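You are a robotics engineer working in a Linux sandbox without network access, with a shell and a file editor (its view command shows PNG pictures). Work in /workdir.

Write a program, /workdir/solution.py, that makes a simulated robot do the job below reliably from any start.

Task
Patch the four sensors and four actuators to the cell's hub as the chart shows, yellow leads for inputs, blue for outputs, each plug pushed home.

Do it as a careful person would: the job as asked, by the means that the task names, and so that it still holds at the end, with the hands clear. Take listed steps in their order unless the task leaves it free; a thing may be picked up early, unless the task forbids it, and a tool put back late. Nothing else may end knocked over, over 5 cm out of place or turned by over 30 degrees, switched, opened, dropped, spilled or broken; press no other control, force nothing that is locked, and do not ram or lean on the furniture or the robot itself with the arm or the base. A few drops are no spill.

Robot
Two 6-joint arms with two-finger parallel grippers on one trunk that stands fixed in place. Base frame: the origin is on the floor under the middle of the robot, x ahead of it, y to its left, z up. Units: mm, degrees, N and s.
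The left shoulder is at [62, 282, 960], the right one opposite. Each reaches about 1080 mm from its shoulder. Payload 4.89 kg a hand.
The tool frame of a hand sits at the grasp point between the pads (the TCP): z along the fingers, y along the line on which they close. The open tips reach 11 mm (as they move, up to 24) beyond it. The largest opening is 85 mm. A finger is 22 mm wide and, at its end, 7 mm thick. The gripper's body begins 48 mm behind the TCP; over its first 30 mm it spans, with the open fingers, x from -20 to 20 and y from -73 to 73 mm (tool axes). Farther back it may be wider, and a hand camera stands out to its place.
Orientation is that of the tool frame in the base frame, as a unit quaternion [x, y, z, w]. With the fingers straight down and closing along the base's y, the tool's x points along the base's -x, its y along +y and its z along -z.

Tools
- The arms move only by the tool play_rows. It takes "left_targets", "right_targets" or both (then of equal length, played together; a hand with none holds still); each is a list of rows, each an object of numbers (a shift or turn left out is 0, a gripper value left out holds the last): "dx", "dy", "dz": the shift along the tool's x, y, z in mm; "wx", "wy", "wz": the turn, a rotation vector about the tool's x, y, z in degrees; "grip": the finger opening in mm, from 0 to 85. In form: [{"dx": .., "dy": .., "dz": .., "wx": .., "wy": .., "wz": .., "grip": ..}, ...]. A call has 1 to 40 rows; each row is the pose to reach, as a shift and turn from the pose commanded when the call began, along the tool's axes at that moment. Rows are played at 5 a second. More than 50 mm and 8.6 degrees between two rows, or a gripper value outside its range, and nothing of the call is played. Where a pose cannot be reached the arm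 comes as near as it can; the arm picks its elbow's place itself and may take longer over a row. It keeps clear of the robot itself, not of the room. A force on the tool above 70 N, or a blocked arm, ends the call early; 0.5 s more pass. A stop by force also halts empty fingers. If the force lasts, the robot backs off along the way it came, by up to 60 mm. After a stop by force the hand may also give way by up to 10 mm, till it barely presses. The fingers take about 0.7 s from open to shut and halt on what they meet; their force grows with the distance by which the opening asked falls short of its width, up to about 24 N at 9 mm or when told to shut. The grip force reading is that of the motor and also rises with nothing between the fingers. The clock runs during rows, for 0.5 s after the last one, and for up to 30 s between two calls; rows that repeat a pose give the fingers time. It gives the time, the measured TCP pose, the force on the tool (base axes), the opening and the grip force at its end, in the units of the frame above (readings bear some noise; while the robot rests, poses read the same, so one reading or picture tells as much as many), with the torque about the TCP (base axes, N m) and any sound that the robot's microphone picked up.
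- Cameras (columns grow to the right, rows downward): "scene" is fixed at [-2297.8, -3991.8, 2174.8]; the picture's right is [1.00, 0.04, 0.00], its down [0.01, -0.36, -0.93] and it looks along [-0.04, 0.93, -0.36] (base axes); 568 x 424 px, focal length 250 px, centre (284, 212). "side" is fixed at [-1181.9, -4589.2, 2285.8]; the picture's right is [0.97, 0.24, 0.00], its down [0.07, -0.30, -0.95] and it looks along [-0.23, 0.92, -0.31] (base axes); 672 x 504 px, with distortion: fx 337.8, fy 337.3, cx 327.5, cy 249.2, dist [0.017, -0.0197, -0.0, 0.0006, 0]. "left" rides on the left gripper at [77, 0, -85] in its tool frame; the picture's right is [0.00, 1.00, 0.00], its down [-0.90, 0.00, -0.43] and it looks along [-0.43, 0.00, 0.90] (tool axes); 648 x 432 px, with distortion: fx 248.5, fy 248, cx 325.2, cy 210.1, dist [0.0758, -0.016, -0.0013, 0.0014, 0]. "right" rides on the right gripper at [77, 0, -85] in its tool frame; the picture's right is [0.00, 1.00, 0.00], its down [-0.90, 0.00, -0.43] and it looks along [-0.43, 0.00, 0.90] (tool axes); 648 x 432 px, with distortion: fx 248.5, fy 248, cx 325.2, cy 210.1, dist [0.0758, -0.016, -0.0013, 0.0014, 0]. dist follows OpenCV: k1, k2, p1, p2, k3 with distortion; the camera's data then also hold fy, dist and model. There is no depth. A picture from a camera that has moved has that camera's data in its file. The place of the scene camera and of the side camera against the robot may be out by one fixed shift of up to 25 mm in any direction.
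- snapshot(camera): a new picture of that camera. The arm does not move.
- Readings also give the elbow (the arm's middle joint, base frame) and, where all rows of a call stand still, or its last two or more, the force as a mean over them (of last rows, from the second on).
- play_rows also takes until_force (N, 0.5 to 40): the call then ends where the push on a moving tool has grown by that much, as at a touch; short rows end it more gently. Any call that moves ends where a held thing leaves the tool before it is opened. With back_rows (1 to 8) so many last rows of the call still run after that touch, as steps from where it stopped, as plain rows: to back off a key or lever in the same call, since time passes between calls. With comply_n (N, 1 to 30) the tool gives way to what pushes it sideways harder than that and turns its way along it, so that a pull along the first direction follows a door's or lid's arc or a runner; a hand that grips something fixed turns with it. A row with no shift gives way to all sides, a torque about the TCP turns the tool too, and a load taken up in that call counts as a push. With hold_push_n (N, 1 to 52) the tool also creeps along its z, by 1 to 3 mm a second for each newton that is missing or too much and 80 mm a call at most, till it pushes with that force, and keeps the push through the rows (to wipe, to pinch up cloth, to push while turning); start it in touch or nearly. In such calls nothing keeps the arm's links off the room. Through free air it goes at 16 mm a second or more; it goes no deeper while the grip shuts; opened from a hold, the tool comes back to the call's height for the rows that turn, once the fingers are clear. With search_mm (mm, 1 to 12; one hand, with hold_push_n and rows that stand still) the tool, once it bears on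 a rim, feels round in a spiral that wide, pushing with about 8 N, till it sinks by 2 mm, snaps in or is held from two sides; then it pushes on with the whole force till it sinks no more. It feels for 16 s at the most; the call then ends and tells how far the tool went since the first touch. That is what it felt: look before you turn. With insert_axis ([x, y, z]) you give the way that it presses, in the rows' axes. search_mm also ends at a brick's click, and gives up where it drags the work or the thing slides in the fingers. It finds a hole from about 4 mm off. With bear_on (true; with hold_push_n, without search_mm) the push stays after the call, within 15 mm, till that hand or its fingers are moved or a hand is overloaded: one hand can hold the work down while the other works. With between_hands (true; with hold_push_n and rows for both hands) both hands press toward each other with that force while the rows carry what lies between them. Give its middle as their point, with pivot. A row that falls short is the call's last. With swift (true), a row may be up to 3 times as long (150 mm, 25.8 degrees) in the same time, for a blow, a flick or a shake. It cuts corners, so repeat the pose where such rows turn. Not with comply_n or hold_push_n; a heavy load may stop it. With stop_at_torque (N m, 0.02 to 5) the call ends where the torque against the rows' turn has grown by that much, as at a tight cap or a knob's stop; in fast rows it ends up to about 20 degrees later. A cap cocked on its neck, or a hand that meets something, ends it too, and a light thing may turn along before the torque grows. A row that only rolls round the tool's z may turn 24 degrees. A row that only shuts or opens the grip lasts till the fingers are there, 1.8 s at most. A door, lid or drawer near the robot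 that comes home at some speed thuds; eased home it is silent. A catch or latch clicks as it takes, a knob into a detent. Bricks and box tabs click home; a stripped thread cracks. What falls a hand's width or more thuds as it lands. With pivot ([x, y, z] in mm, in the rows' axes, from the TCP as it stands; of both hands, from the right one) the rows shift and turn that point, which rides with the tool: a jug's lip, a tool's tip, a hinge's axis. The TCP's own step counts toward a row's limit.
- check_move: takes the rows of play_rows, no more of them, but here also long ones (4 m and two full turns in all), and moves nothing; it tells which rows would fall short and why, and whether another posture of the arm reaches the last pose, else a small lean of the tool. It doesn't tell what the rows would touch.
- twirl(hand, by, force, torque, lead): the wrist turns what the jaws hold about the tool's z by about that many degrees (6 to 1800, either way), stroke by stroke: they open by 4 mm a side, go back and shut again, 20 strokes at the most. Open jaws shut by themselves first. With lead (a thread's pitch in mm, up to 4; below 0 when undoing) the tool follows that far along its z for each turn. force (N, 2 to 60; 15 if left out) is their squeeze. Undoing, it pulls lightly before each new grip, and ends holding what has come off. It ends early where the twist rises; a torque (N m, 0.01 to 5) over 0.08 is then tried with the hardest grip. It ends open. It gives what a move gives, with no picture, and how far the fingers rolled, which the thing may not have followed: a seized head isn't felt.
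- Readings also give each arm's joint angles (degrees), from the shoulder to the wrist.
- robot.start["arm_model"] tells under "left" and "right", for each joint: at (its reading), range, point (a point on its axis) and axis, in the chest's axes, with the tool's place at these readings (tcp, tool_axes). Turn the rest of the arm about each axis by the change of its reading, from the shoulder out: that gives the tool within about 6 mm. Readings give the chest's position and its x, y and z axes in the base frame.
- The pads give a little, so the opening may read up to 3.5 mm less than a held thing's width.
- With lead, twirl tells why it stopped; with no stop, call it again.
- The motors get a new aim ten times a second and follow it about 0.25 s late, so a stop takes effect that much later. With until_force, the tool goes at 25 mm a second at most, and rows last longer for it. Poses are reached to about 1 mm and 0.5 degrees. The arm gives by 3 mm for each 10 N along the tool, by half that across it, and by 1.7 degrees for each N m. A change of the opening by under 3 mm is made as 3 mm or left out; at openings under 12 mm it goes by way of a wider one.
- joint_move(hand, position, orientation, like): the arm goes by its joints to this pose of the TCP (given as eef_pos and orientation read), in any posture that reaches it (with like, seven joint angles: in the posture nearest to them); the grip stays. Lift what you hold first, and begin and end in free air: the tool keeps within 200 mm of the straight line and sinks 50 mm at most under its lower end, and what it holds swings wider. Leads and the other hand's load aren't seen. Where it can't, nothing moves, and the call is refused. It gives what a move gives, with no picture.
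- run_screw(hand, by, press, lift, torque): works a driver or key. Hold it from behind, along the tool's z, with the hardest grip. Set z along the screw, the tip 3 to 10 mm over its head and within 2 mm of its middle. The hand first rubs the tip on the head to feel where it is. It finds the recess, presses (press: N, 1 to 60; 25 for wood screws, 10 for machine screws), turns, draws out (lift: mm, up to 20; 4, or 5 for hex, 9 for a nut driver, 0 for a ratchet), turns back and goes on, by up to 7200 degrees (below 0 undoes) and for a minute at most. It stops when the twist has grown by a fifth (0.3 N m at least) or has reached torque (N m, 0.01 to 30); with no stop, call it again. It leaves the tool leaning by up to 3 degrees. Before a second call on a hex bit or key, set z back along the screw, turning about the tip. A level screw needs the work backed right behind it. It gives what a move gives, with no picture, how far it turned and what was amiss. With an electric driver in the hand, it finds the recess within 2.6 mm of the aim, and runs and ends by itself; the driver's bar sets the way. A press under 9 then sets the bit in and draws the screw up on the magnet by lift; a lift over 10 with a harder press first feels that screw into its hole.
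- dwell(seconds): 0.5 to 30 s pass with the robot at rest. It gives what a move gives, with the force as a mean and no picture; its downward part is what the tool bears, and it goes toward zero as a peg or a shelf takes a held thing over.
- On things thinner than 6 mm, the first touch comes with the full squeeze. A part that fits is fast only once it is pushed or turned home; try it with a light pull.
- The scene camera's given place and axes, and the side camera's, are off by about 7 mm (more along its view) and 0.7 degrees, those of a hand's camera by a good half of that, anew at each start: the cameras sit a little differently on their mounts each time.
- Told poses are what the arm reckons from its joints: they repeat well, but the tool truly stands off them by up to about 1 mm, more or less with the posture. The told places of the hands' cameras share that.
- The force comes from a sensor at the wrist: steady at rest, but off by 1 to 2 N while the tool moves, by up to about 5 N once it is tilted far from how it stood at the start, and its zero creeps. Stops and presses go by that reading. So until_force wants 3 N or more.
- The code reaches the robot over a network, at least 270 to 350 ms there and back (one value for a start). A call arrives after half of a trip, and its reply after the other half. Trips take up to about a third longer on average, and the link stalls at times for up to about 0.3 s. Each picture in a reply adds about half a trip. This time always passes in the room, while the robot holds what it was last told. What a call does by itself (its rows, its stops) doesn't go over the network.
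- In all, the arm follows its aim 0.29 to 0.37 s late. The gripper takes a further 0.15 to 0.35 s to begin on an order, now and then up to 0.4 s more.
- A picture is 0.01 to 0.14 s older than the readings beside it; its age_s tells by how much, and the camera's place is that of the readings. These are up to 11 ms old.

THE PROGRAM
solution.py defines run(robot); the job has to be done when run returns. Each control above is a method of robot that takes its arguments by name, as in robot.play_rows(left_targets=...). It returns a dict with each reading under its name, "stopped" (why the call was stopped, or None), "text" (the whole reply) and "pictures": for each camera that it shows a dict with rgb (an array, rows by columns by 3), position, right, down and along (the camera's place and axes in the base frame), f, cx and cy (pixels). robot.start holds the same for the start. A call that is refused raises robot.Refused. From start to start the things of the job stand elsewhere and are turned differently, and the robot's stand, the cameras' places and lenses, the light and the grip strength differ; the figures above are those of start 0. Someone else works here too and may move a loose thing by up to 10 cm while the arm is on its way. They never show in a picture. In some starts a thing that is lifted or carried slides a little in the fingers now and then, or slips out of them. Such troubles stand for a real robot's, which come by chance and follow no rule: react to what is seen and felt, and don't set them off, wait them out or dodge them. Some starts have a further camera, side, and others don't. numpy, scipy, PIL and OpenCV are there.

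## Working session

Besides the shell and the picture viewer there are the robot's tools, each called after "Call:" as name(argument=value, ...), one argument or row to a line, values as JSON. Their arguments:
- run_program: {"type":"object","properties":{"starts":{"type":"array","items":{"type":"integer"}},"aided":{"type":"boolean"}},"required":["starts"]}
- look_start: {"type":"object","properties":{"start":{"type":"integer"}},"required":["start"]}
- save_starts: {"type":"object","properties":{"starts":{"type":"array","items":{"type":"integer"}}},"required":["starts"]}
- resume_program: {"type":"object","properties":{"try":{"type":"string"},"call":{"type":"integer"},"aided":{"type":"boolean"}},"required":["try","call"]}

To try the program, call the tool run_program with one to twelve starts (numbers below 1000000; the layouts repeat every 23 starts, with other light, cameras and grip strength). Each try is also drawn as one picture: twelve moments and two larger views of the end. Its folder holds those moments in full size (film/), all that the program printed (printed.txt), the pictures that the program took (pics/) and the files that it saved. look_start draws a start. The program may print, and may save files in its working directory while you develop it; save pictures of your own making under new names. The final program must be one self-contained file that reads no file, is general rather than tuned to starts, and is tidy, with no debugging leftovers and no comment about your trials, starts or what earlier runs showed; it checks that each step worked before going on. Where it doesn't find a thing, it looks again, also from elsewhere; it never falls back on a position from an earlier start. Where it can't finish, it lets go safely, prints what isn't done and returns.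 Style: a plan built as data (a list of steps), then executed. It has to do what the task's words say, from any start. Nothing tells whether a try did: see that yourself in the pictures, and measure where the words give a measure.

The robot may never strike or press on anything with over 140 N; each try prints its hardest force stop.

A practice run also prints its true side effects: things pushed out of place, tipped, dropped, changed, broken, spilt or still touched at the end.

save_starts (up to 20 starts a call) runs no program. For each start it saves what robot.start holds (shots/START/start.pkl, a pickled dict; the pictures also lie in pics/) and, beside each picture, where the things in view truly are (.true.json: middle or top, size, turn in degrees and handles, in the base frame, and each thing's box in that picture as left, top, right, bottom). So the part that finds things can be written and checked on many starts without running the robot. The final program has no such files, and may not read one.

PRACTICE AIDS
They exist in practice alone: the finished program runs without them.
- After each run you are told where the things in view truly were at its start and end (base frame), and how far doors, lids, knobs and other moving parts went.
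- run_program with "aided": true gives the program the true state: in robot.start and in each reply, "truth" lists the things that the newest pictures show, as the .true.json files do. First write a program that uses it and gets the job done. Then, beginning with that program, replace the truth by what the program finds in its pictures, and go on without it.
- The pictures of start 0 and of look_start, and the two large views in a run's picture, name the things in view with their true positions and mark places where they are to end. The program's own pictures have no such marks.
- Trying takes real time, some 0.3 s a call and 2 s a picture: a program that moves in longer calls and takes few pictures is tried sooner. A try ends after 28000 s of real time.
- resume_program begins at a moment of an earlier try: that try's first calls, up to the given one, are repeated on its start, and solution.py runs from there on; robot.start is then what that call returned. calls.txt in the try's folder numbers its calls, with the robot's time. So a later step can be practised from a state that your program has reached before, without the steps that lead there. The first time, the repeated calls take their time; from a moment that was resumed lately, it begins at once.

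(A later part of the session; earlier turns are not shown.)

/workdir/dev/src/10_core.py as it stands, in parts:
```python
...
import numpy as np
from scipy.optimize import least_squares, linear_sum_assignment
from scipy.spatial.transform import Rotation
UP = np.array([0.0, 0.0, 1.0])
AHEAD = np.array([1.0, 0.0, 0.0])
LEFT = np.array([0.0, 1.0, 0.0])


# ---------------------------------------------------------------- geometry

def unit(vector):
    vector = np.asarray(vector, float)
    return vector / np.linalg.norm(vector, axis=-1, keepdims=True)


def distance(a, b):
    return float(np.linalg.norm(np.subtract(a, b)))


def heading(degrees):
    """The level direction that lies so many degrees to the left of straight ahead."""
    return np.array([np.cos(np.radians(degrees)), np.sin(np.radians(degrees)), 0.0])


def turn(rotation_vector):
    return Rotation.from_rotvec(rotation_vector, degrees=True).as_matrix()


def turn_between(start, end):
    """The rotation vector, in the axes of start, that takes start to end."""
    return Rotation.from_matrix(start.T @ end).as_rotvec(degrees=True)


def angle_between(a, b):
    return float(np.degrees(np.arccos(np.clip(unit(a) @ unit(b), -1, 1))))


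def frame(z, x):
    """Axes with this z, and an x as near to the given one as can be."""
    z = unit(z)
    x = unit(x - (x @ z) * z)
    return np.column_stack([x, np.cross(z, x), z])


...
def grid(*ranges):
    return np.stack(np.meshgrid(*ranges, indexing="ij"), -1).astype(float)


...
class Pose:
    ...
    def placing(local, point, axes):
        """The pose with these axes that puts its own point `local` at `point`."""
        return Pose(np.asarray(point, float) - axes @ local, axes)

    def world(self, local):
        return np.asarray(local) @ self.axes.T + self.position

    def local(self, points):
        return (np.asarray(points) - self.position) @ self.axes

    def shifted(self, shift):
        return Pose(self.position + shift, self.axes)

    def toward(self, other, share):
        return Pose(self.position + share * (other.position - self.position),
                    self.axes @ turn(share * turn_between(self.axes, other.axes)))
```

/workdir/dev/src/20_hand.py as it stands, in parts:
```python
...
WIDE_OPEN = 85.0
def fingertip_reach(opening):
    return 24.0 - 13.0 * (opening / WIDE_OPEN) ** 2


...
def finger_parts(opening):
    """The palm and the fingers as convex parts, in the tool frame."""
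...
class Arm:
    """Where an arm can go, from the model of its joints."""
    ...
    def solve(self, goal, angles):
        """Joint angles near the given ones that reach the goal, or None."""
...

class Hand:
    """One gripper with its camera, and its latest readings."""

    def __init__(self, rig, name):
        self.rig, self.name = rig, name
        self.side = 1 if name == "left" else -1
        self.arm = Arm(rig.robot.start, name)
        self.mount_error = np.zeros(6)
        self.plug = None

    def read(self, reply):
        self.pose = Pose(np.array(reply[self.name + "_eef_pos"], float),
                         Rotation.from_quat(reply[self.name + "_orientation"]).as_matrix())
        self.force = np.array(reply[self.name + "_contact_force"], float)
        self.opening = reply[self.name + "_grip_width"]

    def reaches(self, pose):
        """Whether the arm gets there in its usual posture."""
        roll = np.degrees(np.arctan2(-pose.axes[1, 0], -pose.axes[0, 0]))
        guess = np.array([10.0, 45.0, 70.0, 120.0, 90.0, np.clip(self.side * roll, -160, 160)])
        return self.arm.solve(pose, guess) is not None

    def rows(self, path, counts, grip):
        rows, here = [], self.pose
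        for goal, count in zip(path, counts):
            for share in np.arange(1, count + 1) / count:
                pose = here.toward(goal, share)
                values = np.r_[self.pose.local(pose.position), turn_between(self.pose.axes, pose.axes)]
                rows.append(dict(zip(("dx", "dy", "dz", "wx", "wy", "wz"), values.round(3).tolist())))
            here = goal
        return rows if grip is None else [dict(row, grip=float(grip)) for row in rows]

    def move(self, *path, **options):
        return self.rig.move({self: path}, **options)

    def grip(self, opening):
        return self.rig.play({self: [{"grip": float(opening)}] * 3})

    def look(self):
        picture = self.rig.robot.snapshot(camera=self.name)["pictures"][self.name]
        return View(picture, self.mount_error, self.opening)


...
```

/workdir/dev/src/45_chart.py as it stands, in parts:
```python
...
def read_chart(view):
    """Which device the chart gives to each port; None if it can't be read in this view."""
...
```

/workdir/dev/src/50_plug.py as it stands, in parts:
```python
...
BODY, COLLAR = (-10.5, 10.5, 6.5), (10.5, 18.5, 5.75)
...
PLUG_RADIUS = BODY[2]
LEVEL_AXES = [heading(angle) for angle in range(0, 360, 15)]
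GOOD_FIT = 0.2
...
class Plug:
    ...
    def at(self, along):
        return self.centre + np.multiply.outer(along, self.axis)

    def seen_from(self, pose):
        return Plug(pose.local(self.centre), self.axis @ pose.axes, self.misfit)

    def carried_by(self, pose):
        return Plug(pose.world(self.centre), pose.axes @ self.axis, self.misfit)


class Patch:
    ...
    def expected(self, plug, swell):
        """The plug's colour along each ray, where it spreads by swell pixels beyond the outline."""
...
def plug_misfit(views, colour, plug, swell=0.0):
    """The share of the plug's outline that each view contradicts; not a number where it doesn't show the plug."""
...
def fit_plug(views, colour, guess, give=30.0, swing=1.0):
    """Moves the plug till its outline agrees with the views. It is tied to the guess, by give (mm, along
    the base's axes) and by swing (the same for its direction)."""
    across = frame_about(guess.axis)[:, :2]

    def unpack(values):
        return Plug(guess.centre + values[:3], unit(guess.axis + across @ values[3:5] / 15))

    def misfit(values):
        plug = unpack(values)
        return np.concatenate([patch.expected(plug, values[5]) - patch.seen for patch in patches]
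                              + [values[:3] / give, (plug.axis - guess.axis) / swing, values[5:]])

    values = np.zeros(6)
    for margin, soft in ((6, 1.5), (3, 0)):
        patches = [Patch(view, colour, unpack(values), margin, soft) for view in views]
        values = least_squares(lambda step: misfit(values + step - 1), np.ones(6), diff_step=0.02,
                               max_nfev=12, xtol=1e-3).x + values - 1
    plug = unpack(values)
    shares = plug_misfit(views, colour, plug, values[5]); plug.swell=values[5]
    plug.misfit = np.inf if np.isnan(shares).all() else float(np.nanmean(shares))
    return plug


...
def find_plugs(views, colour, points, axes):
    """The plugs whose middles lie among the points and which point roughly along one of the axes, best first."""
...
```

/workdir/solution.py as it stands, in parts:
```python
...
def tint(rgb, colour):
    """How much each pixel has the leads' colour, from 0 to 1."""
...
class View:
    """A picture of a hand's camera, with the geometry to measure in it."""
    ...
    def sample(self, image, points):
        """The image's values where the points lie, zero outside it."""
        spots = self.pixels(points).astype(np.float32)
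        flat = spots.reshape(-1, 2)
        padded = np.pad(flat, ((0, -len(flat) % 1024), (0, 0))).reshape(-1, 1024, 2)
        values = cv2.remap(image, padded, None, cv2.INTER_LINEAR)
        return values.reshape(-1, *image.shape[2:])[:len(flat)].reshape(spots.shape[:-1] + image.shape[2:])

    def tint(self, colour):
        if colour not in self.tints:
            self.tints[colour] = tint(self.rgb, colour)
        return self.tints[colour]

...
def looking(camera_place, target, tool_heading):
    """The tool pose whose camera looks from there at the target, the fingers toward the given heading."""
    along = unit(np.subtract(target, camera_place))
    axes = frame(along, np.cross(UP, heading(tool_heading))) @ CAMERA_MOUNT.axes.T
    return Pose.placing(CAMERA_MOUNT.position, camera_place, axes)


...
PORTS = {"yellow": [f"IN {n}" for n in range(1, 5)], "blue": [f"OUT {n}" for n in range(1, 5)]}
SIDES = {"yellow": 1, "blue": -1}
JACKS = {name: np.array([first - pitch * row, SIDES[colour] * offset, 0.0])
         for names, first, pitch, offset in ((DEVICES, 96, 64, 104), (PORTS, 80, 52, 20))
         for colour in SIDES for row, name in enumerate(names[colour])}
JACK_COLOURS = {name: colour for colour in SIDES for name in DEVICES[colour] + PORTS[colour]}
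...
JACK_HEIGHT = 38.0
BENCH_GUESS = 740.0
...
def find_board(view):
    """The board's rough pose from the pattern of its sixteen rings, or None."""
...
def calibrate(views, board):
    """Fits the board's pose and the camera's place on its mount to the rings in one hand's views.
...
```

View /workdir/view/v.png

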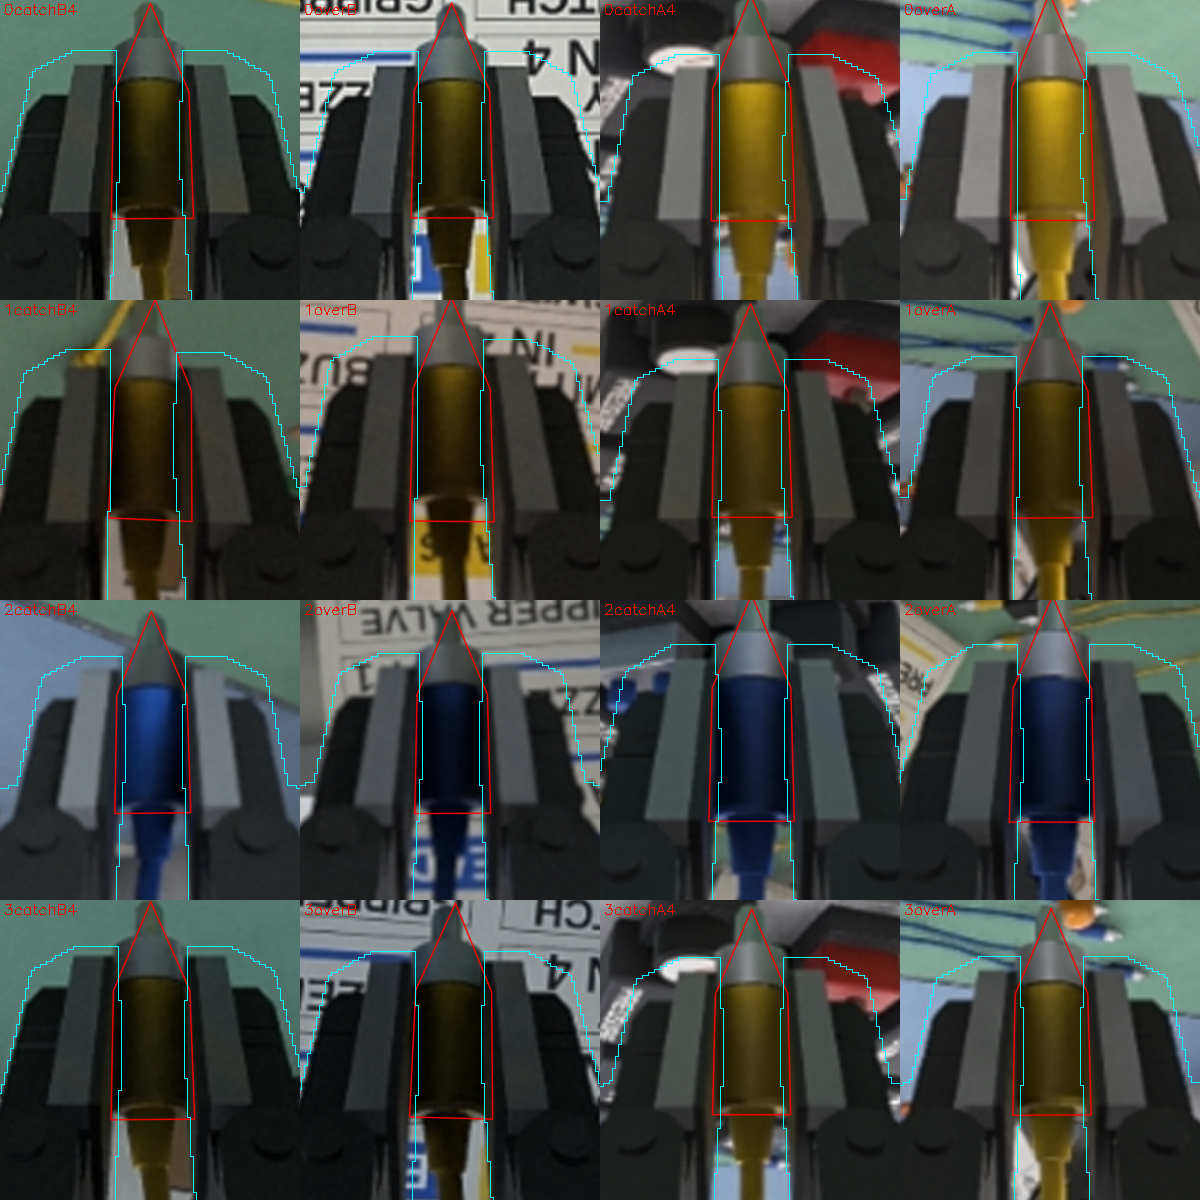

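```bash
cd /workdir/dev; python3 - <<'EOF'
s=open('src/50_plug.py').read()
s=s.replace("patch.expected(plug, values[5])","patch.expected(plug, np.tanh(values[5]))").replace("shares = plug_misfit(views, colour, plug, values[5]); plug.swell=values[5]","shares = plug_misfit(views, colour, plug, np.clip(values[5], -0.6, 0.3))").replace("swing, values[5:]])","swing, 3 * values[5:]])")
s+='''

def body_end(view, colour, plug):
    """How far the coloured body's front end lies beyond where it should, along the axis; None if it isn't seen."""
    toward, sideways, _ = frame(plug.axis, view.camera.position - plug.centre).T
    along = np.arange(-4, 25, 0.25)
    strip = plug.at(along)[:, None] + PLUG_RADIUS * toward + np.outer(np.arange(-2.5, 2.6), sideways)
    profile = view.sample(view.tint(colour), strip).mean(1)
    drop = np.correlate(profile, np.r_[np.ones(16), -np.ones(16)] / 16, "valid")
    return along[drop.argmax() + 16] - BODY[1] if drop.max() > 0.35 else None
'''
open('src/50_plug.py','w').write(s)

s=open('src/10_core.py').read()
a=s.index("    def toward(self")
s=s[:a]+'''    @property
    def roll(self):
        """How far the y axis is turned about the vertical, from the base's y."""
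        return float(np.degrees(np.arctan2(-self.axes[0, 1], self.axes[1, 1])))

    def turn_to(self, other):
        """The turn about the vertical, never by way of the back, and the tilt that is left besides."""
        roll = other.roll - self.roll
        return roll, turn_between(turn(roll * UP) @ self.axes, other.axes)

    def toward(self, other, share):
        roll, tilt = self.turn_to(other)
        return Pose(self.position + share * (other.position - self.position),
                    turn(share * roll * UP) @ self.axes @ turn(share * tilt))
'''
s=s.replace('''LEFT = np.array([0.0, 1.0, 0.0])
''','''LEFT = np.array([0.0, 1.0, 0.0])


class Trouble(Exception):
    """A step didn't work."""
''')
s=s.replace("from scipy.optimize import least_squares, linear_sum_assignment","from scipy.optimize import least_squares")
open('src/10_core.py','w').write(s)

s=open('src/20_hand.py').read()
a=s.index("class Hand:")
s=s[:a]+'''class Hand:
    """One gripper with its camera, its latest readings and what it holds."""

    def __init__(self, rig, name):
        self.rig, self.name = rig, name
        self.side = 1 if name == "left" else -1
        self.arm = Arm(rig.robot.start, name)
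        self.mount_error = np.zeros(6)
        self.board = None
        self.plug = None
        self.ready = False

    def read(self, reply):
        self.pose = Pose(np.array(reply[self.name + "_eef_pos"], float),
                         Rotation.from_quat(reply[self.name + "_orientation"]).as_matrix())
        self.force = np.array(reply[self.name + "_contact_force"], float)
        self.opening = reply[self.name + "_grip_width"]
        if self.opening < 2:
            self.plug = None
        self.ready = self.ready and self.plug is not None and self.pinches_plug()

    def pinches_plug(self):
        return abs(self.opening - 13) < 1.2

    def reaches(self, pose):
        """Whether the arm gets there in its usual posture."""
        guess = np.array([10.0, 45.0, 70.0, 120.0, 90.0, np.clip(self.side * pose.roll, -160, 160)])
        return self.arm.solve(pose, guess) is not None

    def rows(self, path, counts, grip):
        rows, here = [], self.pose
        for goal, count in zip(path, counts):
            for share in np.arange(1, count + 1) / count:
                pose = here.toward(goal, share)
                values = np.r_[self.pose.local(pose.position), turn_between(self.pose.axes, pose.axes)]
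                rows.append(dict(zip(("dx", "dy", "dz", "wx", "wy", "wz"), values.round(3).tolist())))
            here = goal
        return rows if grip is None else [dict(row, grip=float(grip)) for row in rows]

    def move(self, *path, **options):
        return self.rig.move({self: path}, **options)

    def grip(self, opening):
        self.plug, self.ready = None, False
        self.rig.play({self: [{"grip": float(opening)}] * 3})

    def look(self):
        picture = self.rig.robot.snapshot(camera=self.name)["pictures"][self.name]
        return View(picture, self.mount_error, self.opening)

    def look_from(self, pose, **options):
        self.move(pose, **options)
        return self.look()


class Rig:
    """Both hands, moved along paths of tool poses."""
    MOST_ROWS = 40

    def __init__(self, robot):
        self.robot = robot
        self.left, self.right = self.hands = Hand(self, "left"), Hand(self, "right")
        self.note(robot.start)

    def other(self, hand):
        return self.right if hand is self.left else self.left

    def on_side(self, side):
        return self.left if side > 0 else self.right

    def note(self, reply):
        for hand in self.hands:
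            hand.read(reply)
        return reply

    def wait(self, seconds):
        self.note(self.robot.dwell(seconds=seconds))

    def play(self, rows, **options):
        try:
            reply = self.robot.play_rows(**{hand.name + "_targets": own for hand, own in rows.items()}, **options)
        except self.robot.Refused as refusal:
            raise Trouble(f"a move was refused: {refusal}") from None
        return self.note(reply)

    def move(self, paths, stride=45.0, grip=None, **options):
        """Takes hands through equally long lists of poses together, at stride mm a row.

        Returns whether they got there; that they didn't is trouble unless a touch was to end the move."""
        legs = [[max(distance(a.position, b.position) / stride, np.hypot(*map(np.linalg.norm, a.turn_to(b))) / 7.0, 1)
                 for a, b in zip([hand.pose, *path], path)] for hand, path in paths.items()]
        counts = np.ceil(np.max(legs, axis=0)).astype(int)
        if counts.sum() > self.MOST_ROWS:
            if len(counts) == 1:
                paths = {hand: [hand.pose.toward(path[0], 0.5), path[0]] for hand, path in paths.items()}
            return all(self.move({hand: path[part] for hand, path in paths.items()}, stride, grip, **options)
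                       for part in (np.s_[:1], np.s_[1:]))
        reply = self.play({hand: hand.rows(path, counts, grip) for hand, path in paths.items()}, **options)
        if reply["stopped"] and "until_force" not in options:
            raise Trouble(f"a move was stopped: {reply['stopped']}")
        if not reply["stopped"] and max(distance(hand.pose.position, path[-1].position)
                                        for hand, path in paths.items()) > 15:
            raise Trouble("a move fell short")
        return not reply["stopped"]
'''
open('src/20_hand.py','w').write(s)
EOF
cat > src/60_grasp.py <<'EOF'


# ---------------------------------------------------------------- grasps

# An upright plug is held by a leaning hand, so that its cord passes beside the palm.
LEAN = 35.0
HOLD_POINT = np.array([-3.0, 0.0, 14.0])
HOLD_ABOVE_MIDDLE = 2.5
PICK_OPENING = 26.0
# What stands in a hand's way, as boxes (middle, half size) in the board's frame.
OBSTACLES = np.array([[(-6, 0, -36), (140, 182, 4)],
                      [(0, 0, -17), (122, 143, 17)],
                      [(22, 161, 0), (100, 16, 34)],
                      [(-100, 161, -15), (20, 16, 19)],
                      [(0, -161, 0), (122, 15, 34)],
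                      [(330, 0, 0), (145, 900, 60)],
                      [(345, 0, 150), (130, 900, 150)]], float)


def leaning(azimuth, lean=LEAN):
    """The axes of a hand whose body and camera lean toward the azimuth."""
    return frame(-np.cos(np.radians(lean)) * UP - np.sin(np.radians(lean)) * heading(azimuth), heading(azimuth))


def swing_onto(start, end):
    """The smallest rotation that takes one direction to another."""
    return turn(unit(np.cross(start, end) + 1e-9) * angle_between(start, end))


def holding(point, azimuth, lean=LEAN):
    return Pose.placing(HOLD_POINT, point, leaning(azimuth, lean))


def upright_grasp(plug, azimuth):
    """The pose that takes a hanging or standing plug from this azimuth."""
    return Pose.placing(HOLD_POINT, plug.at(-HOLD_ABOVE_MIDDLE), swing_onto(-UP, plug.axis) @ leaning(azimuth))


def presenting(plug, point, azimuth):
    """The pose in which a plug, given in the tool's frame, points straight down with its middle at the point."""
    axes = leaning(azimuth)
    return Pose.placing(plug.centre, point, swing_onto(axes @ plug.axis, -UP) @ axes)


def hand_outline(opening):
    """Points on the outside of the fingers and the camera, in the tool frame."""
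    corners = finger_parts(opening)
    shares = np.linspace(0, 1, 6)[:, None, None]
    edges = [(part + shares * (np.roll(part, 1, axis=0) - part)).reshape(-1, 3) for part in corners]
    return np.vstack(edges + [grid([65, 98], [-18, 18], [-84, -110]).reshape(-1, 3)])


def intrusion(points, board):
    """How deep the points reach into the things on and behind the board; below zero if they keep clear."""
    return (OBSTACLES[:, 1] - np.abs(board.local(points)[:, None] - OBSTACLES[:, 0])).min(-1).max()


def flat_grasps(plug, views, board):
    """Ways to take a lying plug from above, each with a cost that grows with what is in the way."""
    sideways = unit(np.cross(UP, plug.axis))
    under_fingers = plug.centre + grid(np.arange(-12, 13, 4), [-25, -21, -17, -13, -10, 10, 13, 17, 21, 25]) \
        @ [plug.axis, sideways]
    clutter = min(sum(view.sample(view.tint(colour), under_fingers).mean() for colour in SIDES) for view in views)
    for skew, (lean, bite) in product((0, -15, 15), ((0, 5.0), (-10, 3.3), (10, 3.3))):
        along = turn(skew * UP) @ plug.axis
        axes = turn(lean * along) @ frame(np.cross(along, np.cross(along, UP)), along)
        pose = Pose.placing(np.array([0, 0, fingertip_reach(0) - bite]), plug.centre, axes)
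        depth = intrusion(pose.world(hand_outline(PICK_OPENING)), board)
        if depth < 0:
            yield (100 * clutter + 60 * plug.misfit + 2 * max(depth + 6, 0) + abs(pose.roll) / 10 + abs(skew) / 2
                   + abs(lean) / 2 + angle_between(along, along * [1, 1, 0]) / 2), pose
EOF
cat > src/70_job.py <<'EOF'


# ---------------------------------------------------------------- the job

TRAVEL_HEIGHT = 980.0
HANGING_HEIGHT = 850.0
SEATED_HEIGHT = COLLAR[1]
PIN_LENGTH = 9.0
# Views as (camera's place, target, heading of the fingers); y and the heading count toward the hand's own side.
BOARD_VIEWS = [((-220, 0, 290), (30, 0, 0), 0), ((-200, -70, 150), (70, 20, 0), 20), ((-150, 0, 95), (100, 0, 0), 0),
               ((-130, 150, 130), (30, -60, 0), -50), ((-50, 70, 210), (-40, -20, 0), -85)]
CHART_VIEWS = [((20, 0, 230), (330, 0, 120), 0), ((-30, 40, 200), (330, 0, 130), 0), ((20, -60, 230), (330, -60, 120), 0),
               ((20, 80, 230), (330, 80, 120), 0), ((-100, 0, 260), (330, 0, 150), 0)]
LEAD_VIEWS = [((-130, 280, 270), (-40, 280, -38), 0), ((-10, 280, 270), (120, 280, -38), 0),
              ((-130, 460, 270), (0, 460, -38), 0), ((-130, 70, 290), (-30, 70, 0), 0),
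              ((-220, 200, 270), (-170, 200, -38), 0)]


class Job:
    """The steps of the job. Each does nothing if its end is already reached, and raises Trouble if it fails."""

    def __init__(self, robot):
        self.rig = Rig(robot)
        self.board = None
        self.wiring = {}
        self.seated = {}
        self.missed = []

    # ------------------------------------------------------------ places

    def view_pose(self, hand, view, side=None, shift=0.0):
        place, target, turned = view
        middle = np.array([825.0, 0.0, BENCH_GUESS + JACK_HEIGHT]) if self.board is None else self.board.position
        mirror = [1, side or hand.side, 1]
        return looking(middle + np.multiply(place, mirror) + shift * LEFT, middle + np.multiply(target, mirror),
                       hand.side * turned)

    def hanging_spot(self, colour):
        """Where a lead's free plug is to hang: over the bench, beside the board."""
        side = SIDES[colour]
        return np.array([self.board.position[0] - 105, side * min(side * self.board.position[1] + 280, 370),
                         HANGING_HEIGHT])

    @staticmethod
    def catch_azimuth(hand, colour):
        return 180 - hand.side * (70 if hand.side == SIDES[colour] else 45)

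    @staticmethod
    def jack_azimuth(hand, jack):
        return 180 - hand.side * (5 if jack in PORTS[JACK_COLOURS[jack]] else 65)

    def park(self, *hands):
        paths = {hand: [hand.pose.shifted(max(TRAVEL_HEIGHT - hand.pose.position[2], 0) * UP),
                        holding([540, hand.side * 400, 1030], 180, 10)] for hand in hands}
        paths = {hand: path for hand, path in paths.items() if distance(hand.pose.position, path[1].position) > 20}
        if paths:
            self.rig.move(paths, grip=WIDE_OPEN)

    @staticmethod
    def travel(hand, goal, **options):
        """Goes up, across above the cords on the board, and down to the goal."""
        ends = [pose.shifted(max(TRAVEL_HEIGHT - pose.position[2], 0) * UP) for pose in (hand.pose, goal)]
        hand.move(*ends, goal, **options)

    # ------------------------------------------------------------ getting to know the cell

    def survey(self, hand):
        """Finds the board, and from its jacks how the hand's camera sits."""
        if hand.board is not None:
            return
        self.park(self.rig.other(hand))
        for shift in (0, 150, -150):
            if self.board is None:
                self.board = find_board(hand.look_from(self.view_pose(hand, BOARD_VIEWS[0], shift=shift), grip=WIDE_OPEN))
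        if self.board is None:
            raise Trouble("the board isn't in sight")
        views = [hand.look_from(self.view_pose(hand, view), grip=WIDE_OPEN) for view in BOARD_VIEWS]
        board, mount_error, good = calibrate(views, self.board)
        if not good:
            raise Trouble("the jacks aren't where the board has them")
        self.board, hand.board, hand.mount_error = board, board, mount_error

    def study_chart(self):
        hand = self.rig.on_side(self.board.position[1] - 20)
        self.park(self.rig.other(hand))
        for pose in filter(hand.reaches, (self.view_pose(hand, view) for view in CHART_VIEWS)):
            self.travel(hand, pose, grip=WIDE_OPEN)
            self.wiring = read_chart(hand.look())
            if self.wiring:
                return
        raise Trouble("the chart can't be read")

    # ------------------------------------------------------------ taking a lead

    def find_lead(self, colour):
        """The hand, the plug and the grasp for the loose lead that is easiest to take."""
        for side, view in product((SIDES[colour], -SIDES[colour]), LEAD_VIEWS):
            hand = self.rig.on_side(side)
            poses = [self.view_pose(hand, view, shift=shift * side) for shift in (-40, 40)]
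            if not all(map(hand.reaches, poses)):
                continue
            self.park(self.rig.other(hand))
            self.travel(hand, poses[0], grip=WIDE_OPEN)
            views = [hand.look(), hand.look_from(poses[1])]
            region = self.board.position + grid(np.arange(-270, 200, 3), side * (view[1][1] + np.arange(-260, 260, 3)),
                                                np.arange(4, 54, 3) - JACK_HEIGHT)
            choices = [(cost + 15 * sum(distance(plug.centre, spot) < 15 for spot in self.missed), plug, pose)
                       for plug in find_plugs(views, colour, region, LEVEL_AXES)
                       if plug.misfit < GOOD_FIT and abs(plug.axis[2]) < 0.6
                       for cost, pose in flat_grasps(plug, views, hand.board)]
            for _, plug, pose in sorted(choices, key=lambda choice: choice[0]):
                if hand.reaches(pose) and hand.reaches(pose.shifted(200 * UP)):
                    return hand, plug, pose
        raise Trouble(f"no loose {colour} lead is in sight and in reach")

    def take_lead(self, jacks):
        """Picks a lead up by one plug, unless one is already in hand or in one of the jacks."""
        if any(hand.plug for hand in self.rig.hands) or any(jack in self.seated for jack in jacks):
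            return
        colour = JACK_COLOURS[jacks[0]]
        hand, plug, grasp = self.find_lead(colour)
        self.missed.append(plug.centre)
        self.travel(hand, grasp.shifted(55 * UP), grip=50)
        now = fit_plug([hand.look()], colour, plug, give=np.array([30, 30, 0.1]), swing=np.array([1, 1, 0.005]))
        if now.misfit > 1.5 * GOOD_FIT or distance(now.centre, plug.centre) > 6 or now.axis @ plug.axis < 0.97:
            raise Trouble("the plug no longer lies where it was seen")
        grasp = grasp.shifted(now.centre - plug.centre)
        hand.move(grasp.shifted(22 * UP), stride=12, grip=PICK_OPENING)
        hand.move(grasp, stride=6, until_force=8)
        if distance(hand.pose.position, grasp.position) < 4:
            hand.grip(0)
        if not hand.pinches_plug():
            hand.grip(PICK_OPENING)
            hand.move(hand.pose.shifted(60 * UP), stride=20)
            raise Trouble("the fingers didn't get the plug")
        hand.plug = now.seen_from(hand.pose)
        self.missed.pop()

    def hang(self, holder, colour):
        """Lets the lead hang from the holder, with its other plug at the hanging spot."""
        catcher, spot = self.rig.other(holder), self.hanging_spot(colour)
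        away = heading(self.catch_azimuth(catcher, colour))
        if holder.plug.axis[2] < 0.4:
            goal = holding(spot + holder.side * 66 * LEFT + 275 * UP, 180 - holder.side * 90, 0)
        else:
            goal = holding(spot - 38 * away + 220 * UP, self.catch_azimuth(holder, colour))
        if catcher.plug is None:
            here = holder.pose
            if distance(here.position[:2], spot[:2]) < 200 and abs(self.board.local(here.position)[1]) > 195:
                route = [Pose(here.position + max(950 - here.position[2], 0) * UP, here.axes).toward(
                    goal.shifted(-150 * UP), 0.5), goal.shifted(-130 * UP)]
            else:
                route = [pose.shifted((goal.position[2] + 80 - pose.position[2]) * UP) for pose in (here, goal)]
            holder.move(*route, stride=30)
            holder.move(goal, stride=14)
        else:
            def giving(out, up):
                azimuth = 180 - catcher.side * 90 if catcher.plug.axis[2] < 0.4 else self.catch_azimuth(catcher, colour)
                return holding(spot + out * away + up * UP, azimuth, 0 if catcher.plug.axis[2] < 0.4 else LEAN)
            self.rig.move({catcher: [giving(115, 135), giving(70, 40)],
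                           holder: [goal.shifted(-25 * away - 95 * UP), goal]}, stride=30)
            catcher.grip(50)
            catcher.move(catcher.pose.shifted(50 * away + 40 * UP))
        if holder.plug is None:
            raise Trouble("the lead slipped out of the fingers")
        return spot

    def catch(self, hand, colour):
        """Takes the lead's other plug upright, as it hangs from the other hand."""
        holder = self.rig.other(hand)
        if hand.ready or holder.plug is None:
            return
        spot, azimuth = self.hang(holder, colour), self.catch_azimuth(hand, colour)
        span = np.arange(-70, 71, 2.5)
        for _ in range(5):
            poses = [holding(spot + 70 * heading(azimuth + turned) + 45 * UP, azimuth + turned)
                     for turned in (hand.side * 25, -hand.side * 25)]
            if distance(hand.pose.position, poses[0].position) > 170:
                self.travel(hand, poses[0], grip=WIDE_OPEN)
            else:
                hand.move(poses[0], grip=WIDE_OPEN)
            views = [hand.look(), hand.look_from(poses[1])]
            if holder.plug is None:
                raise Trouble("the lead slipped out of the fingers")
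            found = [plug for plug in find_plugs(views, colour, spot + grid(span, span, span), [-UP])
                     if plug.axis[2] < -0.85]
            if found:
                rough = min(found, key=lambda plug: distance(plug.centre, spot) + 200 * plug.misfit)
                spot = rough.centre
                views.append(hand.look_from(upright_grasp(rough, azimuth).shifted(35 * heading(azimuth)), grip=44))
                later = fit_plug(views[1:], colour, rough)
                if later.misfit < GOOD_FIT and distance(later.centre, rough.centre) < 1.5:
                    return self.close_on(hand, colour, fit_plug(views, colour, later), azimuth)
            self.rig.wait(1.5)
        raise Trouble("no plug hangs still")

    def close_on(self, hand, colour, plug, azimuth):
        hand.move(upright_grasp(plug, azimuth), stride=15)
        hand.grip(0)
        if hand.pinches_plug():
            held = plug.seen_from(hand.pose)
            hand.plug, hand.ready = Plug(held.centre * [1, 0, 1], unit(held.axis * [1, 0, 1])), True
            if self.still_ready(hand, colour):
                return
        hand.grip(44)
        hand.move(hand.pose.shifted(50 * heading(azimuth)), stride=20)
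        raise Trouble("the fingers didn't get the plug")

    @staticmethod
    def still_ready(hand, colour):
        """Whether the plug still sits in the fingers as it was taken."""
        if hand.ready:
            slide = body_end(hand.look(), colour, hand.plug.carried_by(hand.pose))
            hand.ready = slide is not None and abs(slide) < 2
        return hand.ready

    # ------------------------------------------------------------ plugging in

    def over_jack(self, hand, jack, height):
        """The pose that holds the hand's plug so high over its place in the jack."""
        return presenting(hand.plug, hand.board.world(JACKS[jack]) + (SEATED_HEIGHT + height) * UP,
                          self.jack_azimuth(hand, jack))

    def carry(self, jobs):
        """Brings both plugs over their jacks, the second one a little aside."""
        (first, port), (second, device) = jobs
        if port in self.seated:
            return
        if not (first.ready and second.ready):
            raise Trouble("the plugs aren't both in hand")
        gap = JACKS[device][0] - JACKS[port][0]
        aside = second.side * 40 * LEFT + (np.clip(gap, -90, 90) - gap) * AHEAD
        goals = {first: self.over_jack(first, port, 35), second: self.over_jack(second, device, 75).shifted(aside)}
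        self.rig.move({hand: [hand.pose.shifted(hand.side * 45 * LEFT + (TRAVEL_HEIGHT + 10 - hand.pose.position[2]) * UP),
                              goal.shifted((TRAVEL_HEIGHT - goal.position[2]) * UP), goal]
                       for hand, goal in goals.items()}, stride=30)
        if not all([self.still_ready(hand, JACK_COLOURS[port]) for hand in goals]):
            self.rig.move({hand: [hand.pose.shifted((TRAVEL_HEIGHT - hand.pose.position[2]) * UP)] for hand in goals})
            raise Trouble("a plug has moved in the fingers")

    def plug_in(self, hand, jack):
        """Pushes the hand's plug home in the jack, lets go and backs away."""
        if jack in self.seated:
            return
        colour = JACK_COLOURS[jack]
        for _ in range(3):
            if not hand.ready:
                break
            hand.move(self.over_jack(hand, jack, 30), stride=20)
            if not self.still_ready(hand, colour):
                break
            hand.move(self.over_jack(hand, jack, PIN_LENGTH + 3), stride=10)
            if self.push_home(hand):
                self.seated[jack] = hand
                hand.grip(24)
                self.back_away(hand, jack)
                return
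        hand.ready = False
        raise Trouble(f"the plug didn't go home in {jack}")

    def push_home(self, hand):
        down = (-UP @ hand.pose.axes).tolist()
        for options in ({"hold_push_n": 24, "search_mm": 5}, {"hold_push_n": 28}):
            reply = self.rig.play({hand: [{"dx": 0}] * 6}, insert_axis=down, **options)
            if "snap" in reply["text"].partition("heard")[2]:
                return True
        return False

    def back_away(self, hand, jack):
        back = hand.pose.shifted(25 * heading(self.jack_azimuth(hand, jack)) + 20 * UP)
        hand.move(back, stride=15)
        hand.look()
        hand.move(back.shifted(-hand.pose.axes[:, 2] * 60), stride=20)
        self.park(hand)

    def unplug(self, jacks):
        """Draws the first plug out again if the second is no longer fit to go in."""
        port, device = jacks
        if port not in self.seated or device in self.seated or self.rig.other(self.seated[port]).ready:
            return
        hand, azimuth = self.seated[port], self.jack_azimuth(self.seated[port], port)
        plug = Plug(hand.board.world(JACKS[port]) + SEATED_HEIGHT * UP, -UP)
        grasp = upright_grasp(plug, azimuth)
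        self.travel(hand, grasp.shifted(-60 * grasp.axes[:, 2]), grip=PICK_OPENING)
        self.close_on(hand, JACK_COLOURS[port], plug, azimuth)
        hand.move(hand.pose.shifted(25 * UP), stride=4)
        del self.seated[port]
        self.rig.move({hand: [hand.pose.shifted((TRAVEL_HEIGHT - hand.pose.position[2]) * UP)]
                       for hand in self.rig.hands if hand.plug}, stride=25)
EOF
cat > src/80_plan.py <<'EOF'


# ---------------------------------------------------------------- the plan

@dataclass
class Task:
    """Steps that are taken in their order, and again from the first after trouble."""
    name: str
    steps: list
    tries: int


def opening_plan(job):
    return [*(Task(f"find the board with the {hand.name} hand", [(job.survey, hand)], 3) for hand in job.rig.hands),
            Task("read the chart", [(job.study_chart,)], 2)]


def patching_plan(job):
    """One task for each lead, from the hub's far row to its near one, so that no cord is in the way."""
    plan = []
    for row, colour in product(range(4), SIDES):
        port = PORTS[colour][row]
        device = job.wiring[port]
        near, far = job.rig.on_side(SIDES[colour]), job.rig.on_side(-SIDES[colour])
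        plan.append(Task(f"patch {device} to {port}",
                         [(job.unplug, (port, device)), (job.take_lead, (port, device)),
                          (job.catch, far, colour), (job.catch, near, colour),
                          (job.carry, ((far, port), (near, device))),
                          (job.plug_in, far, port), (job.plug_in, near, device)], 6))
    return plan


def execute(task):
    for _ in range(task.tries):
        try:
            for action, *arguments in task.steps:
                action(*arguments)
            return True
        except Trouble as trouble:
            print(f"{task.name}: {trouble}")
    return False


def run(robot):
    job = Job(robot)
    if not all(map(execute, opening_plan(job))):
        return
    for task in patching_plan(job):
        if not execute(task):
            break
EOF
cat > devlog.py <<'EOF'


# ======== development only
import pickle as _pk, time as _tm, traceback as _tb
np.set_printoptions(precision=1, suppress=True, linewidth=200)
_L = []
def _log(*a):
    with open('dev.log', 'a') as f: print(f'[{_S["n"]} {_S["t"]:.0f}]', *a, file=f)
_S = {'n': 0, 't': 0, 'truth': None}
class _Proxy:
    def __init__(s, r): s._r = r; s.start = r.start; s.Refused = r.Refused
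    def __getattr__(s, k):
        f = getattr(s._r, k)
        def g(**kw):
            rep = f(**kw); _S['n'] += 1; _S['t'] = rep.get('time_s', _S['t']); _S['truth'] = rep.get('truth')
            _L.append((_S['n'], k, kw, {a: b for a, b in rep.items() if a != 'pictures'},
                       {c: {a: b for a, b in p.items() if a != 'rgb'} for c, p in rep.get('pictures', {}).items()}))
            if k != 'snapshot':
                extra = [l for l in rep['text'].split('\n') if l and not l.startswith(('left_', 'right_', 'time_s', 'chest', 'truth'))]
                if rep['stopped'] or 'hold_push_n' in kw or any(w in l for l in extra for w in ('heard', 'short', 'reach')):
                    _log('   ', k, [h for h in kw if 'targets' not in h], rep['stopped'], ' | '.join(extra)[:330],
                         *[(h, rep[h + '_eef_pos'], rep[h + '_contact_force'], rep[h + '_grip_width']) for h in ('left', 'right') if h + '_targets' in kw])
            return rep
        return g
def _fmt(x):
    if isinstance(x, Hand): return x.name
    if isinstance(x, Plug): return f'P{x.centre}{(x.axis*100).round()}m{x.misfit:.2f}'
    if isinstance(x, Pose): return f'Pose{x.position}r{x.roll:.0f}'
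    if isinstance(x, (tuple, list)): return '(' + ','.join(map(_fmt, x)) + ')'
    if isinstance(x, View): return 'V'
    if isinstance(x, np.ndarray): return str(x) if x.size < 8 else 'arr'
    if isinstance(x, float): return f'{x:.2f}'
    return str(x)
def _wrapm(name):
    f = getattr(Job, name)
    def g(self, *a, **k):
        _log(name, _fmt(a))
        try: r = f(self, *a, **k)
        except Trouble as e: _log('TROUBLE', name, e); raise
        if r is not None: _log('  ->', name, _fmt(r))
        return r
    setattr(Job, name, g)
def _wrapf(name, args=False):
    f = globals()[name]
    def g(*a, **k):
        r = f(*a, **k); _log('  ', name, _fmt(r)); return r
    globals()[name] = g
for _n in ('study_chart', 'find_lead', 'hang', 'close_on', 'plug_in', 'carry', 'push_home'): _wrapm(_n)
for _n in ('find_plugs', 'body_end', 'read_chart'): _wrapf(_n)
_init = Job.__init__
def _i(self, r): _init(self, r); _S['job'] = self
Job.__init__ = _i
_run = run
def run(robot):
    try: _run(_Proxy(robot))
    except Exception: _log(_tb.format_exc()); print(_tb.format_exc()[-600:])
    j = _S['job']
    print('seated', len(j.seated), 't', _S['t'])
    _pk.dump((_L, {h.name: h.mount_error for h in j.rig.hands}, {h.name: h.board and (h.board.position, h.board.axes) for h in j.rig.hands}), open('log.pkl', 'wb'))
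EOF
cat > mk.sh <<'EOF'
#!/bin/bash
cd /workdir/dev; cat src/[0-8]*.py "$@" > ../solution.py; python3 -m py_compile ../solution.py && wc -l ../solution.py
EOF
chmod +x mk.sh; ./mk.sh devlog.py
```

```text
1155 ../solution.py
```

Call:
run_program(
  starts=[2,3],
  aided=true,
)

```text
start 2: the program ran to its end; ended at 983 s after 519 calls; force stops 0; side effects: io blue b is still touched; io blue lead is still touched; picture: runs/009_start2/film.png
truly, at the start (base frame, mm): yellow lead middle [825.0, 235.0, 743.0]; yellow plug middle [668.0, 236.0, 746.0], turned -90.0 degrees; yellow plug middle [982.0, 236.0, 746.0], turned -90.0 degrees; yellow lead middle [791.0, 275.0, 743.0]; yellow plug middle [634.0, 274.0, 746.0], turned -89.0 degrees; yellow plug middle [947.0, 278.0, 746.0], turned -89.0 degrees; yellow lead middle [835.0, 313.0, 743.0]; yellow plug middle [678.0, 317.0, 746.0], turned -91.0 degrees; yellow plug middle [992.0, 311.0, 746.0], turned -91.0 degrees; yellow lead middle [812.0, 399.0, 743.0]; yellow plug middle [661.0, 358.0, 746.0], turned -74.0 degrees; yellow plug middle [963.0, 442.0, 746.0], turned -74.0 degrees; blue lead middle [895.0, -198.0, 743.0]; blue plug middle [739.0, -215.0, 746.0], turned -84.0 degrees; blue plug middle [1049.0, -170.0, 746.0], turned -74.0 degrees; blue lead middle [825.0, -227.0, 743.0]
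truly, at the end (base frame, mm): yellow lead middle [791.0, 93.0, 857.0]; yellow plug middle [729.0, 114.0, 791.0], turned -164.0 degrees; yellow plug middle [802.0, 30.0, 791.0], turned 142.0 degrees; yellow lead middle [867.0, 97.0, 858.0]; yellow plug middle [794.0, 114.0, 791.0], turned -150.0 degrees; yellow lead middle [890.0, 86.0, 872.0]; yellow plug middle [854.0, 30.0, 791.0], turned 151.0 degrees; yellow lead middle [812.0, 399.0, 743.0]; yellow plug middle [661.0, 358.0, 746.0], turned -74.0 degrees; yellow plug middle [963.0, 442.0, 746.0], turned -74.0 degrees; blue lead middle [892.0, -192.0, 743.0]; blue plug middle [736.0, -215.0, 747.0], turned -82.0 degrees; blue plug middle [1047.0, -170.0, 747.0], turned -81.0 degrees; blue lead middle [910.0, -72.0, 859.0]; blue plug middle [859.0, -94.0, 791.0], turned -18.0 degrees; blue plug middle [906.0, -10.0, 791.0], turned 34.0 degrees
truly, parts that move: brown spares box lid flap turns from 90 (shut) to 0 (open) degrees: 0 at the start, 0 to 0 on the way, 0 at the end; brown spares box lid turns from 90 (shut) to 0 (open) degrees: 0 at the start, 0 to 0 on the way, 0 at the end; brown spares box right lid wing turns from 90 (shut) to 0 (open) degrees: 0 at the start, 0 to 0 on the way, 0 at the end; brown spares box left lid wing turns from 90 (shut) to 0 (open) degrees: 0 at the start, 0 to 0 on the way, 0 at the end; brown spares box right back ear turns from 90 (shut) to 0 (open) degrees: 0 at the start, 0 to 0 on the way, 0 at the end; brown spares box back wall turns from 90 (shut) to 0 (open) degrees: -0 at the start, -0 to -0 on the way, -0 at the end; brown spares box left back ear turns from 90 (shut) to 0 (open) degrees: 0 at the start, 0 to 0 on the way, 0 at the end
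patch BUZZER to OUT 1: the fingers didn't get the plug
patch BUZZER to OUT 1: the fingers didn't get the plug
patch BUZZER to OUT 1: the fingers didn't get the plug
patch BUZZER to OUT 1: the fingers didn't get the plug
patch BEACON to OUT 3: a move was stopped: stopped in row 9 (right hand): the held thing left the tool; the commanded pose is now the measured one
patch BEACON to OUT 3: no plug hangs still
patch BEACON to OUT 3: no plug hangs still
patch BEACON to OUT 3: no plug hangs still
patch BEACON to OUT 3: no plug hangs still
patch BEACON to OUT 3: no plug hangs still
seated 10 t 982.6

start 3: the program ran to its end; ended at 879 s after 456 calls; force stops 0; side effects: none; picture: runs/009_start3/film.png
truly, at the start (base frame, mm): yellow lead middle [811.0, 223.0, 743.0]; yellow plug middle [655.0, 231.0, 746.0], turned -92.0 degrees; yellow plug middle [968.0, 218.0, 746.0], turned -92.0 degrees; yellow lead middle [797.0, 262.0, 743.0]; yellow plug middle [641.0, 262.0, 746.0], turned -90.0 degrees; yellow plug middle [954.0, 263.0, 746.0], turned -90.0 degrees; yellow lead middle [882.0, 311.0, 743.0]; yellow plug middle [726.0, 297.0, 746.0], turned -84.0 degrees; yellow plug middle [1038.0, 328.0, 746.0], turned -84.0 degrees; yellow lead middle [817.0, 352.0, 743.0]; yellow plug middle [661.0, 370.0, 746.0], turned -96.0 degrees; yellow plug middle [973.0, 336.0, 746.0], turned -96.0 degrees; blue lead middle [789.0, -198.0, 743.0]; blue plug middle [633.0, -191.0, 746.0], turned -93.0 degrees; blue plug middle [946.0, -207.0, 746.0], turned -93.0 degrees; blue lead middle [816.0, -249.0, 743.0]
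truly, at the end (base frame, mm): yellow lead middle [796.0, 94.0, 846.0]; yellow plug middle [729.0, 114.0, 791.0], turned -163.0 degrees; yellow plug middle [802.0, 30.0, 791.0], turned 147.0 degrees; yellow lead middle [796.0, 94.0, 863.0]; yellow plug middle [858.0, 114.0, 791.0], turned -147.0 degrees; yellow plug middle [750.0, 30.0, 791.0], turned 152.0 degrees; yellow lead middle [886.0, 88.0, 871.0]; yellow plug middle [923.0, 114.0, 791.0], turned -147.0 degrees; yellow plug middle [853.0, 29.0, 791.0], turned 155.0 degrees; yellow lead middle [877.0, 91.0, 824.0]; yellow plug middle [793.0, 114.0, 791.0], turned -161.0 degrees; yellow plug middle [906.0, 30.0, 791.0], turned 148.0 degrees; blue lead middle [923.0, -65.0, 843.0]; blue plug middle [858.0, -94.0, 791.0], turned -38.0 degrees; blue plug middle [906.0, -10.0, 791.0], turned 27.0 degrees; blue lead middle [863.0, -65.0, 868.0]
truly, parts that move: brown spares box lid flap turns from 90 (shut) to 0 (open) degrees: 0 at the start, 0 to 0 on the way, 0 at the end; brown spares box lid turns from 90 (shut) to 0 (open) degrees: 0 at the start, 0 to 0 on the way, 0 at the end; brown spares box right lid wing turns from 90 (shut) to 0 (open) degrees: 0 at the start, 0 to 0 on the way, 0 at the end; brown spares box left lid wing turns from 90 (shut) to 0 (open) degrees: 0 at the start, 0 to 0 on the way, 0 at the end; brown spares box right back ear turns from 90 (shut) to 0 (open) degrees: 0 at the start, 0 to 0 on the way, 0 at the end; brown spares box back wall turns from 90 (shut) to 0 (open) degrees: -0 at the start, -0 to -0 on the way, -0 at the end; brown spares box left back ear turns from 90 (shut) to 0 (open) degrees: 0 at the start, 0 to 0 on the way, 0 at the end
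seated 16 t 878.7
```

```bash
cd /workdir/runs; grep -v "body_end" 009_start3/dev.log | cut -c1-420 | sed -n 1,42p; grep body_end 009_start3/dev.log | awk '{printf "%s ", $4}'; grep -c hold_push 009_start3/dev.log
```

```text
[24 38] study_chart ()
[26 43]    read_chart {'IN 2': 'LIGHT BARRIER', 'IN 4': 'PROXIMITY', 'IN 1': 'DOOR SWITCH', 'IN 3': 'PRESSURE', 'OUT 3': 'BEACON', 'OUT 1': 'BUZZER', 'OUT 4': 'GRIPPER VALVE', 'OUT 2': 'BELT MOTOR'}
[26 43] find_lead (yellow)
[31 53]    find_plugs (P[667.2 369.1 746.2][-99.  11.  -3.]m0.09,P[731.1 297.4 747.1][-99.  -9.   5.]m0.10,P[646.7 262.3 747.4][-100.    1.    2.]m0.10,P[660.8 230.6 747. ][-100.    3.   -3.]m0.10,P[1032.   326.7  746.5][100.   8.  -2.]m0.11,P[947.9 263.  747.4][100.  -2.  -5.]m0.11,P[961.5 217.7 747.3][100.  -4.  -4.]m0.11,P[967.2 336.5 746.8][99. -9. -7.]m0.12)
[31 53]   -> find_lead (left,P[667.2 369.1 746.2][-99.  11.  -3.]m0.09,Pose[666.6 369.2 765.2]r-6)
[36 64] hang (left,yellow)
[38 71]   -> hang [721.6 289.7 850. ]
[42 79]    find_plugs (P[726.  294.1 850.8][   6.    2. -100.]m0.10)
[44 82] close_on (right,yellow,P[726.1 294.2 850.7][   7.    3. -100.]m0.11,225)
[47 86] hang (right,yellow)
[50 93]   -> hang [721.6 289.7 850. ]
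[54 99]    find_plugs (P[723.1 288.5 850.8][  -5.    7. -100.]m0.13)
[56 102] close_on (left,yellow,P[723.2 288.7 850.9][  -3.    9. -100.]m0.13,110)
[59 107] carry (((right,IN 1),(left,DOOR SWITCH)))
[62 112] plug_in (right,IN 1)
[65 116] push_home (right)
[66 121]     play_rows ['insert_axis', 'hold_push_n', 'search_mm'] stopped in row 6 (right hand): it sank and bears again, or is held from two sides; the commanded pose is now the measured one right joints allow a turn about the tool's z of: [160.0, -190.0] | the right tool went since the first touch: [-1.0, -0.2, -7.5] | heard: snap | stopped in row 6 (right hand): it sank and bears again, or is held from two sides;
[66 121]   -> push_home True
[71 131] plug_in (left,DOOR SWITCH)
[74 135] push_home (left)
[75 139]     play_rows ['insert_axis', 'hold_push_n', 'search_mm'] stopped in row 6 (left hand): it sank and bears again, or is held from two sides; the commanded pose is now the measured one left joints allow a turn about the tool's z of: [110.0, -230.0] | the left tool went since the first touch: [-0.1, 0.2, -7.5] | heard: snap | stopped in row 6 (left hand): it sank and bears again, or is held from two sides; the 
[75 139]   -> push_home True
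[80 149] find_lead (blue)
[84 156]    find_plugs (P[ 638.1 -191.5  745.3][-100.    5.   -2.]m0.08,P[ 643.4 -300.1  745.3][-100.    9.   -2.]m0.08,P[ 720.8 -293.3  746.1][-100.    6.    4.]m0.09,P[ 665.7 -257.   745.6][-100.   -3.   -6.]m0.09,P[ 968.2 -244.5  746.7][100.   3.  -5.]m0.10,P[ 941.1 -207.1  746.4][100.  -3.  -4.]m0.10,P[ 944.5 -334.   746.5][ 99. -12.  -7.]m0.10,P[1023.2 -309.6  747.3][99. -7. -7.]m0.10)
[84 156]   -> find_lead (right,P[ 638.1 -191.5  745.3][-100.    5.   -2.]m0.08,Pose[ 637.8 -191.5  764.3]r-3)
[89 167] hang (right,blue)
[91 174]   -> hang [ 721.6 -270.3  850. ]
[95 181]    find_plugs (P[ 718.3 -270.8  853.2][  -6.    6. -100.]m0.11)
[97 184] close_on (left,blue,P[ 718.2 -270.9  853.2][  -6.    4. -100.]m0.10,135)
[100 188] hang (left,blue)
[103 195]   -> hang [ 721.6 -270.3  850. ]
[107 201]    find_plugs (P[ 714.2 -266.8  848.1][ -0. -12. -99.]m0.12)
[109 204] close_on (right,blue,P[ 714.2 -266.9  848.3][ -1. -14. -99.]m0.13,250)
[112 208] carry (((left,OUT 1),(right,BUZZER)))
[115 214] plug_in (left,OUT 1)
[118 218] push_home (left)
[119 223]     play_rows ['insert_axis', 'hold_push_n', 'search_mm'] stopped in row 6 (left hand): it sank and bears again, or is held from two sides; the commanded pose is now the measured one left joints allow a turn about the tool's z of: [180.0, -160.0] | the left tool went since the first touch: [0.0, 0.2, -7.7] | heard: snap | stopped in row 6 (left hand): it sank and bears again, or is held from two sides; the 
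[119 223]   -> push_home True
[124 232] plug_in (right,BUZZER)
[127 237] push_home (right)
[128 247]     play_rows ['insert_axis', 'hold_push_n', 'search_mm'] stopped in row 6 (right hand): it sank and bears again, or is held from two sides; the commanded pose is now the measured one right joints allow a turn about the tool's z of: [230.0, -120.0] | the right tool went since the first touch: [-1.7, -4.2, -10.9] | heard: snap | stopped in row 6 (right hand): it sank and bears again, or is held from two side
[128 247]   -> push_home True
-0.25 0.50 0.00 1.25 0.00 0.75 0.25 -0.50 0.50 -0.75 0.25 -1.00 0.50 0.25 1.00 0.50 0.25 -0.25 0.00 0.25 0.25 -0.25 -0.25 -1.00 0.25 1.00 0.50 1.00 0.50 0.25 0.00 1.00 0.50 0.75 0.00 0.75 0.75 0.50 0.50 0.75 1.00 0.75 -0.25 0.25 0.00 0.00 0.00 0.75 16
```

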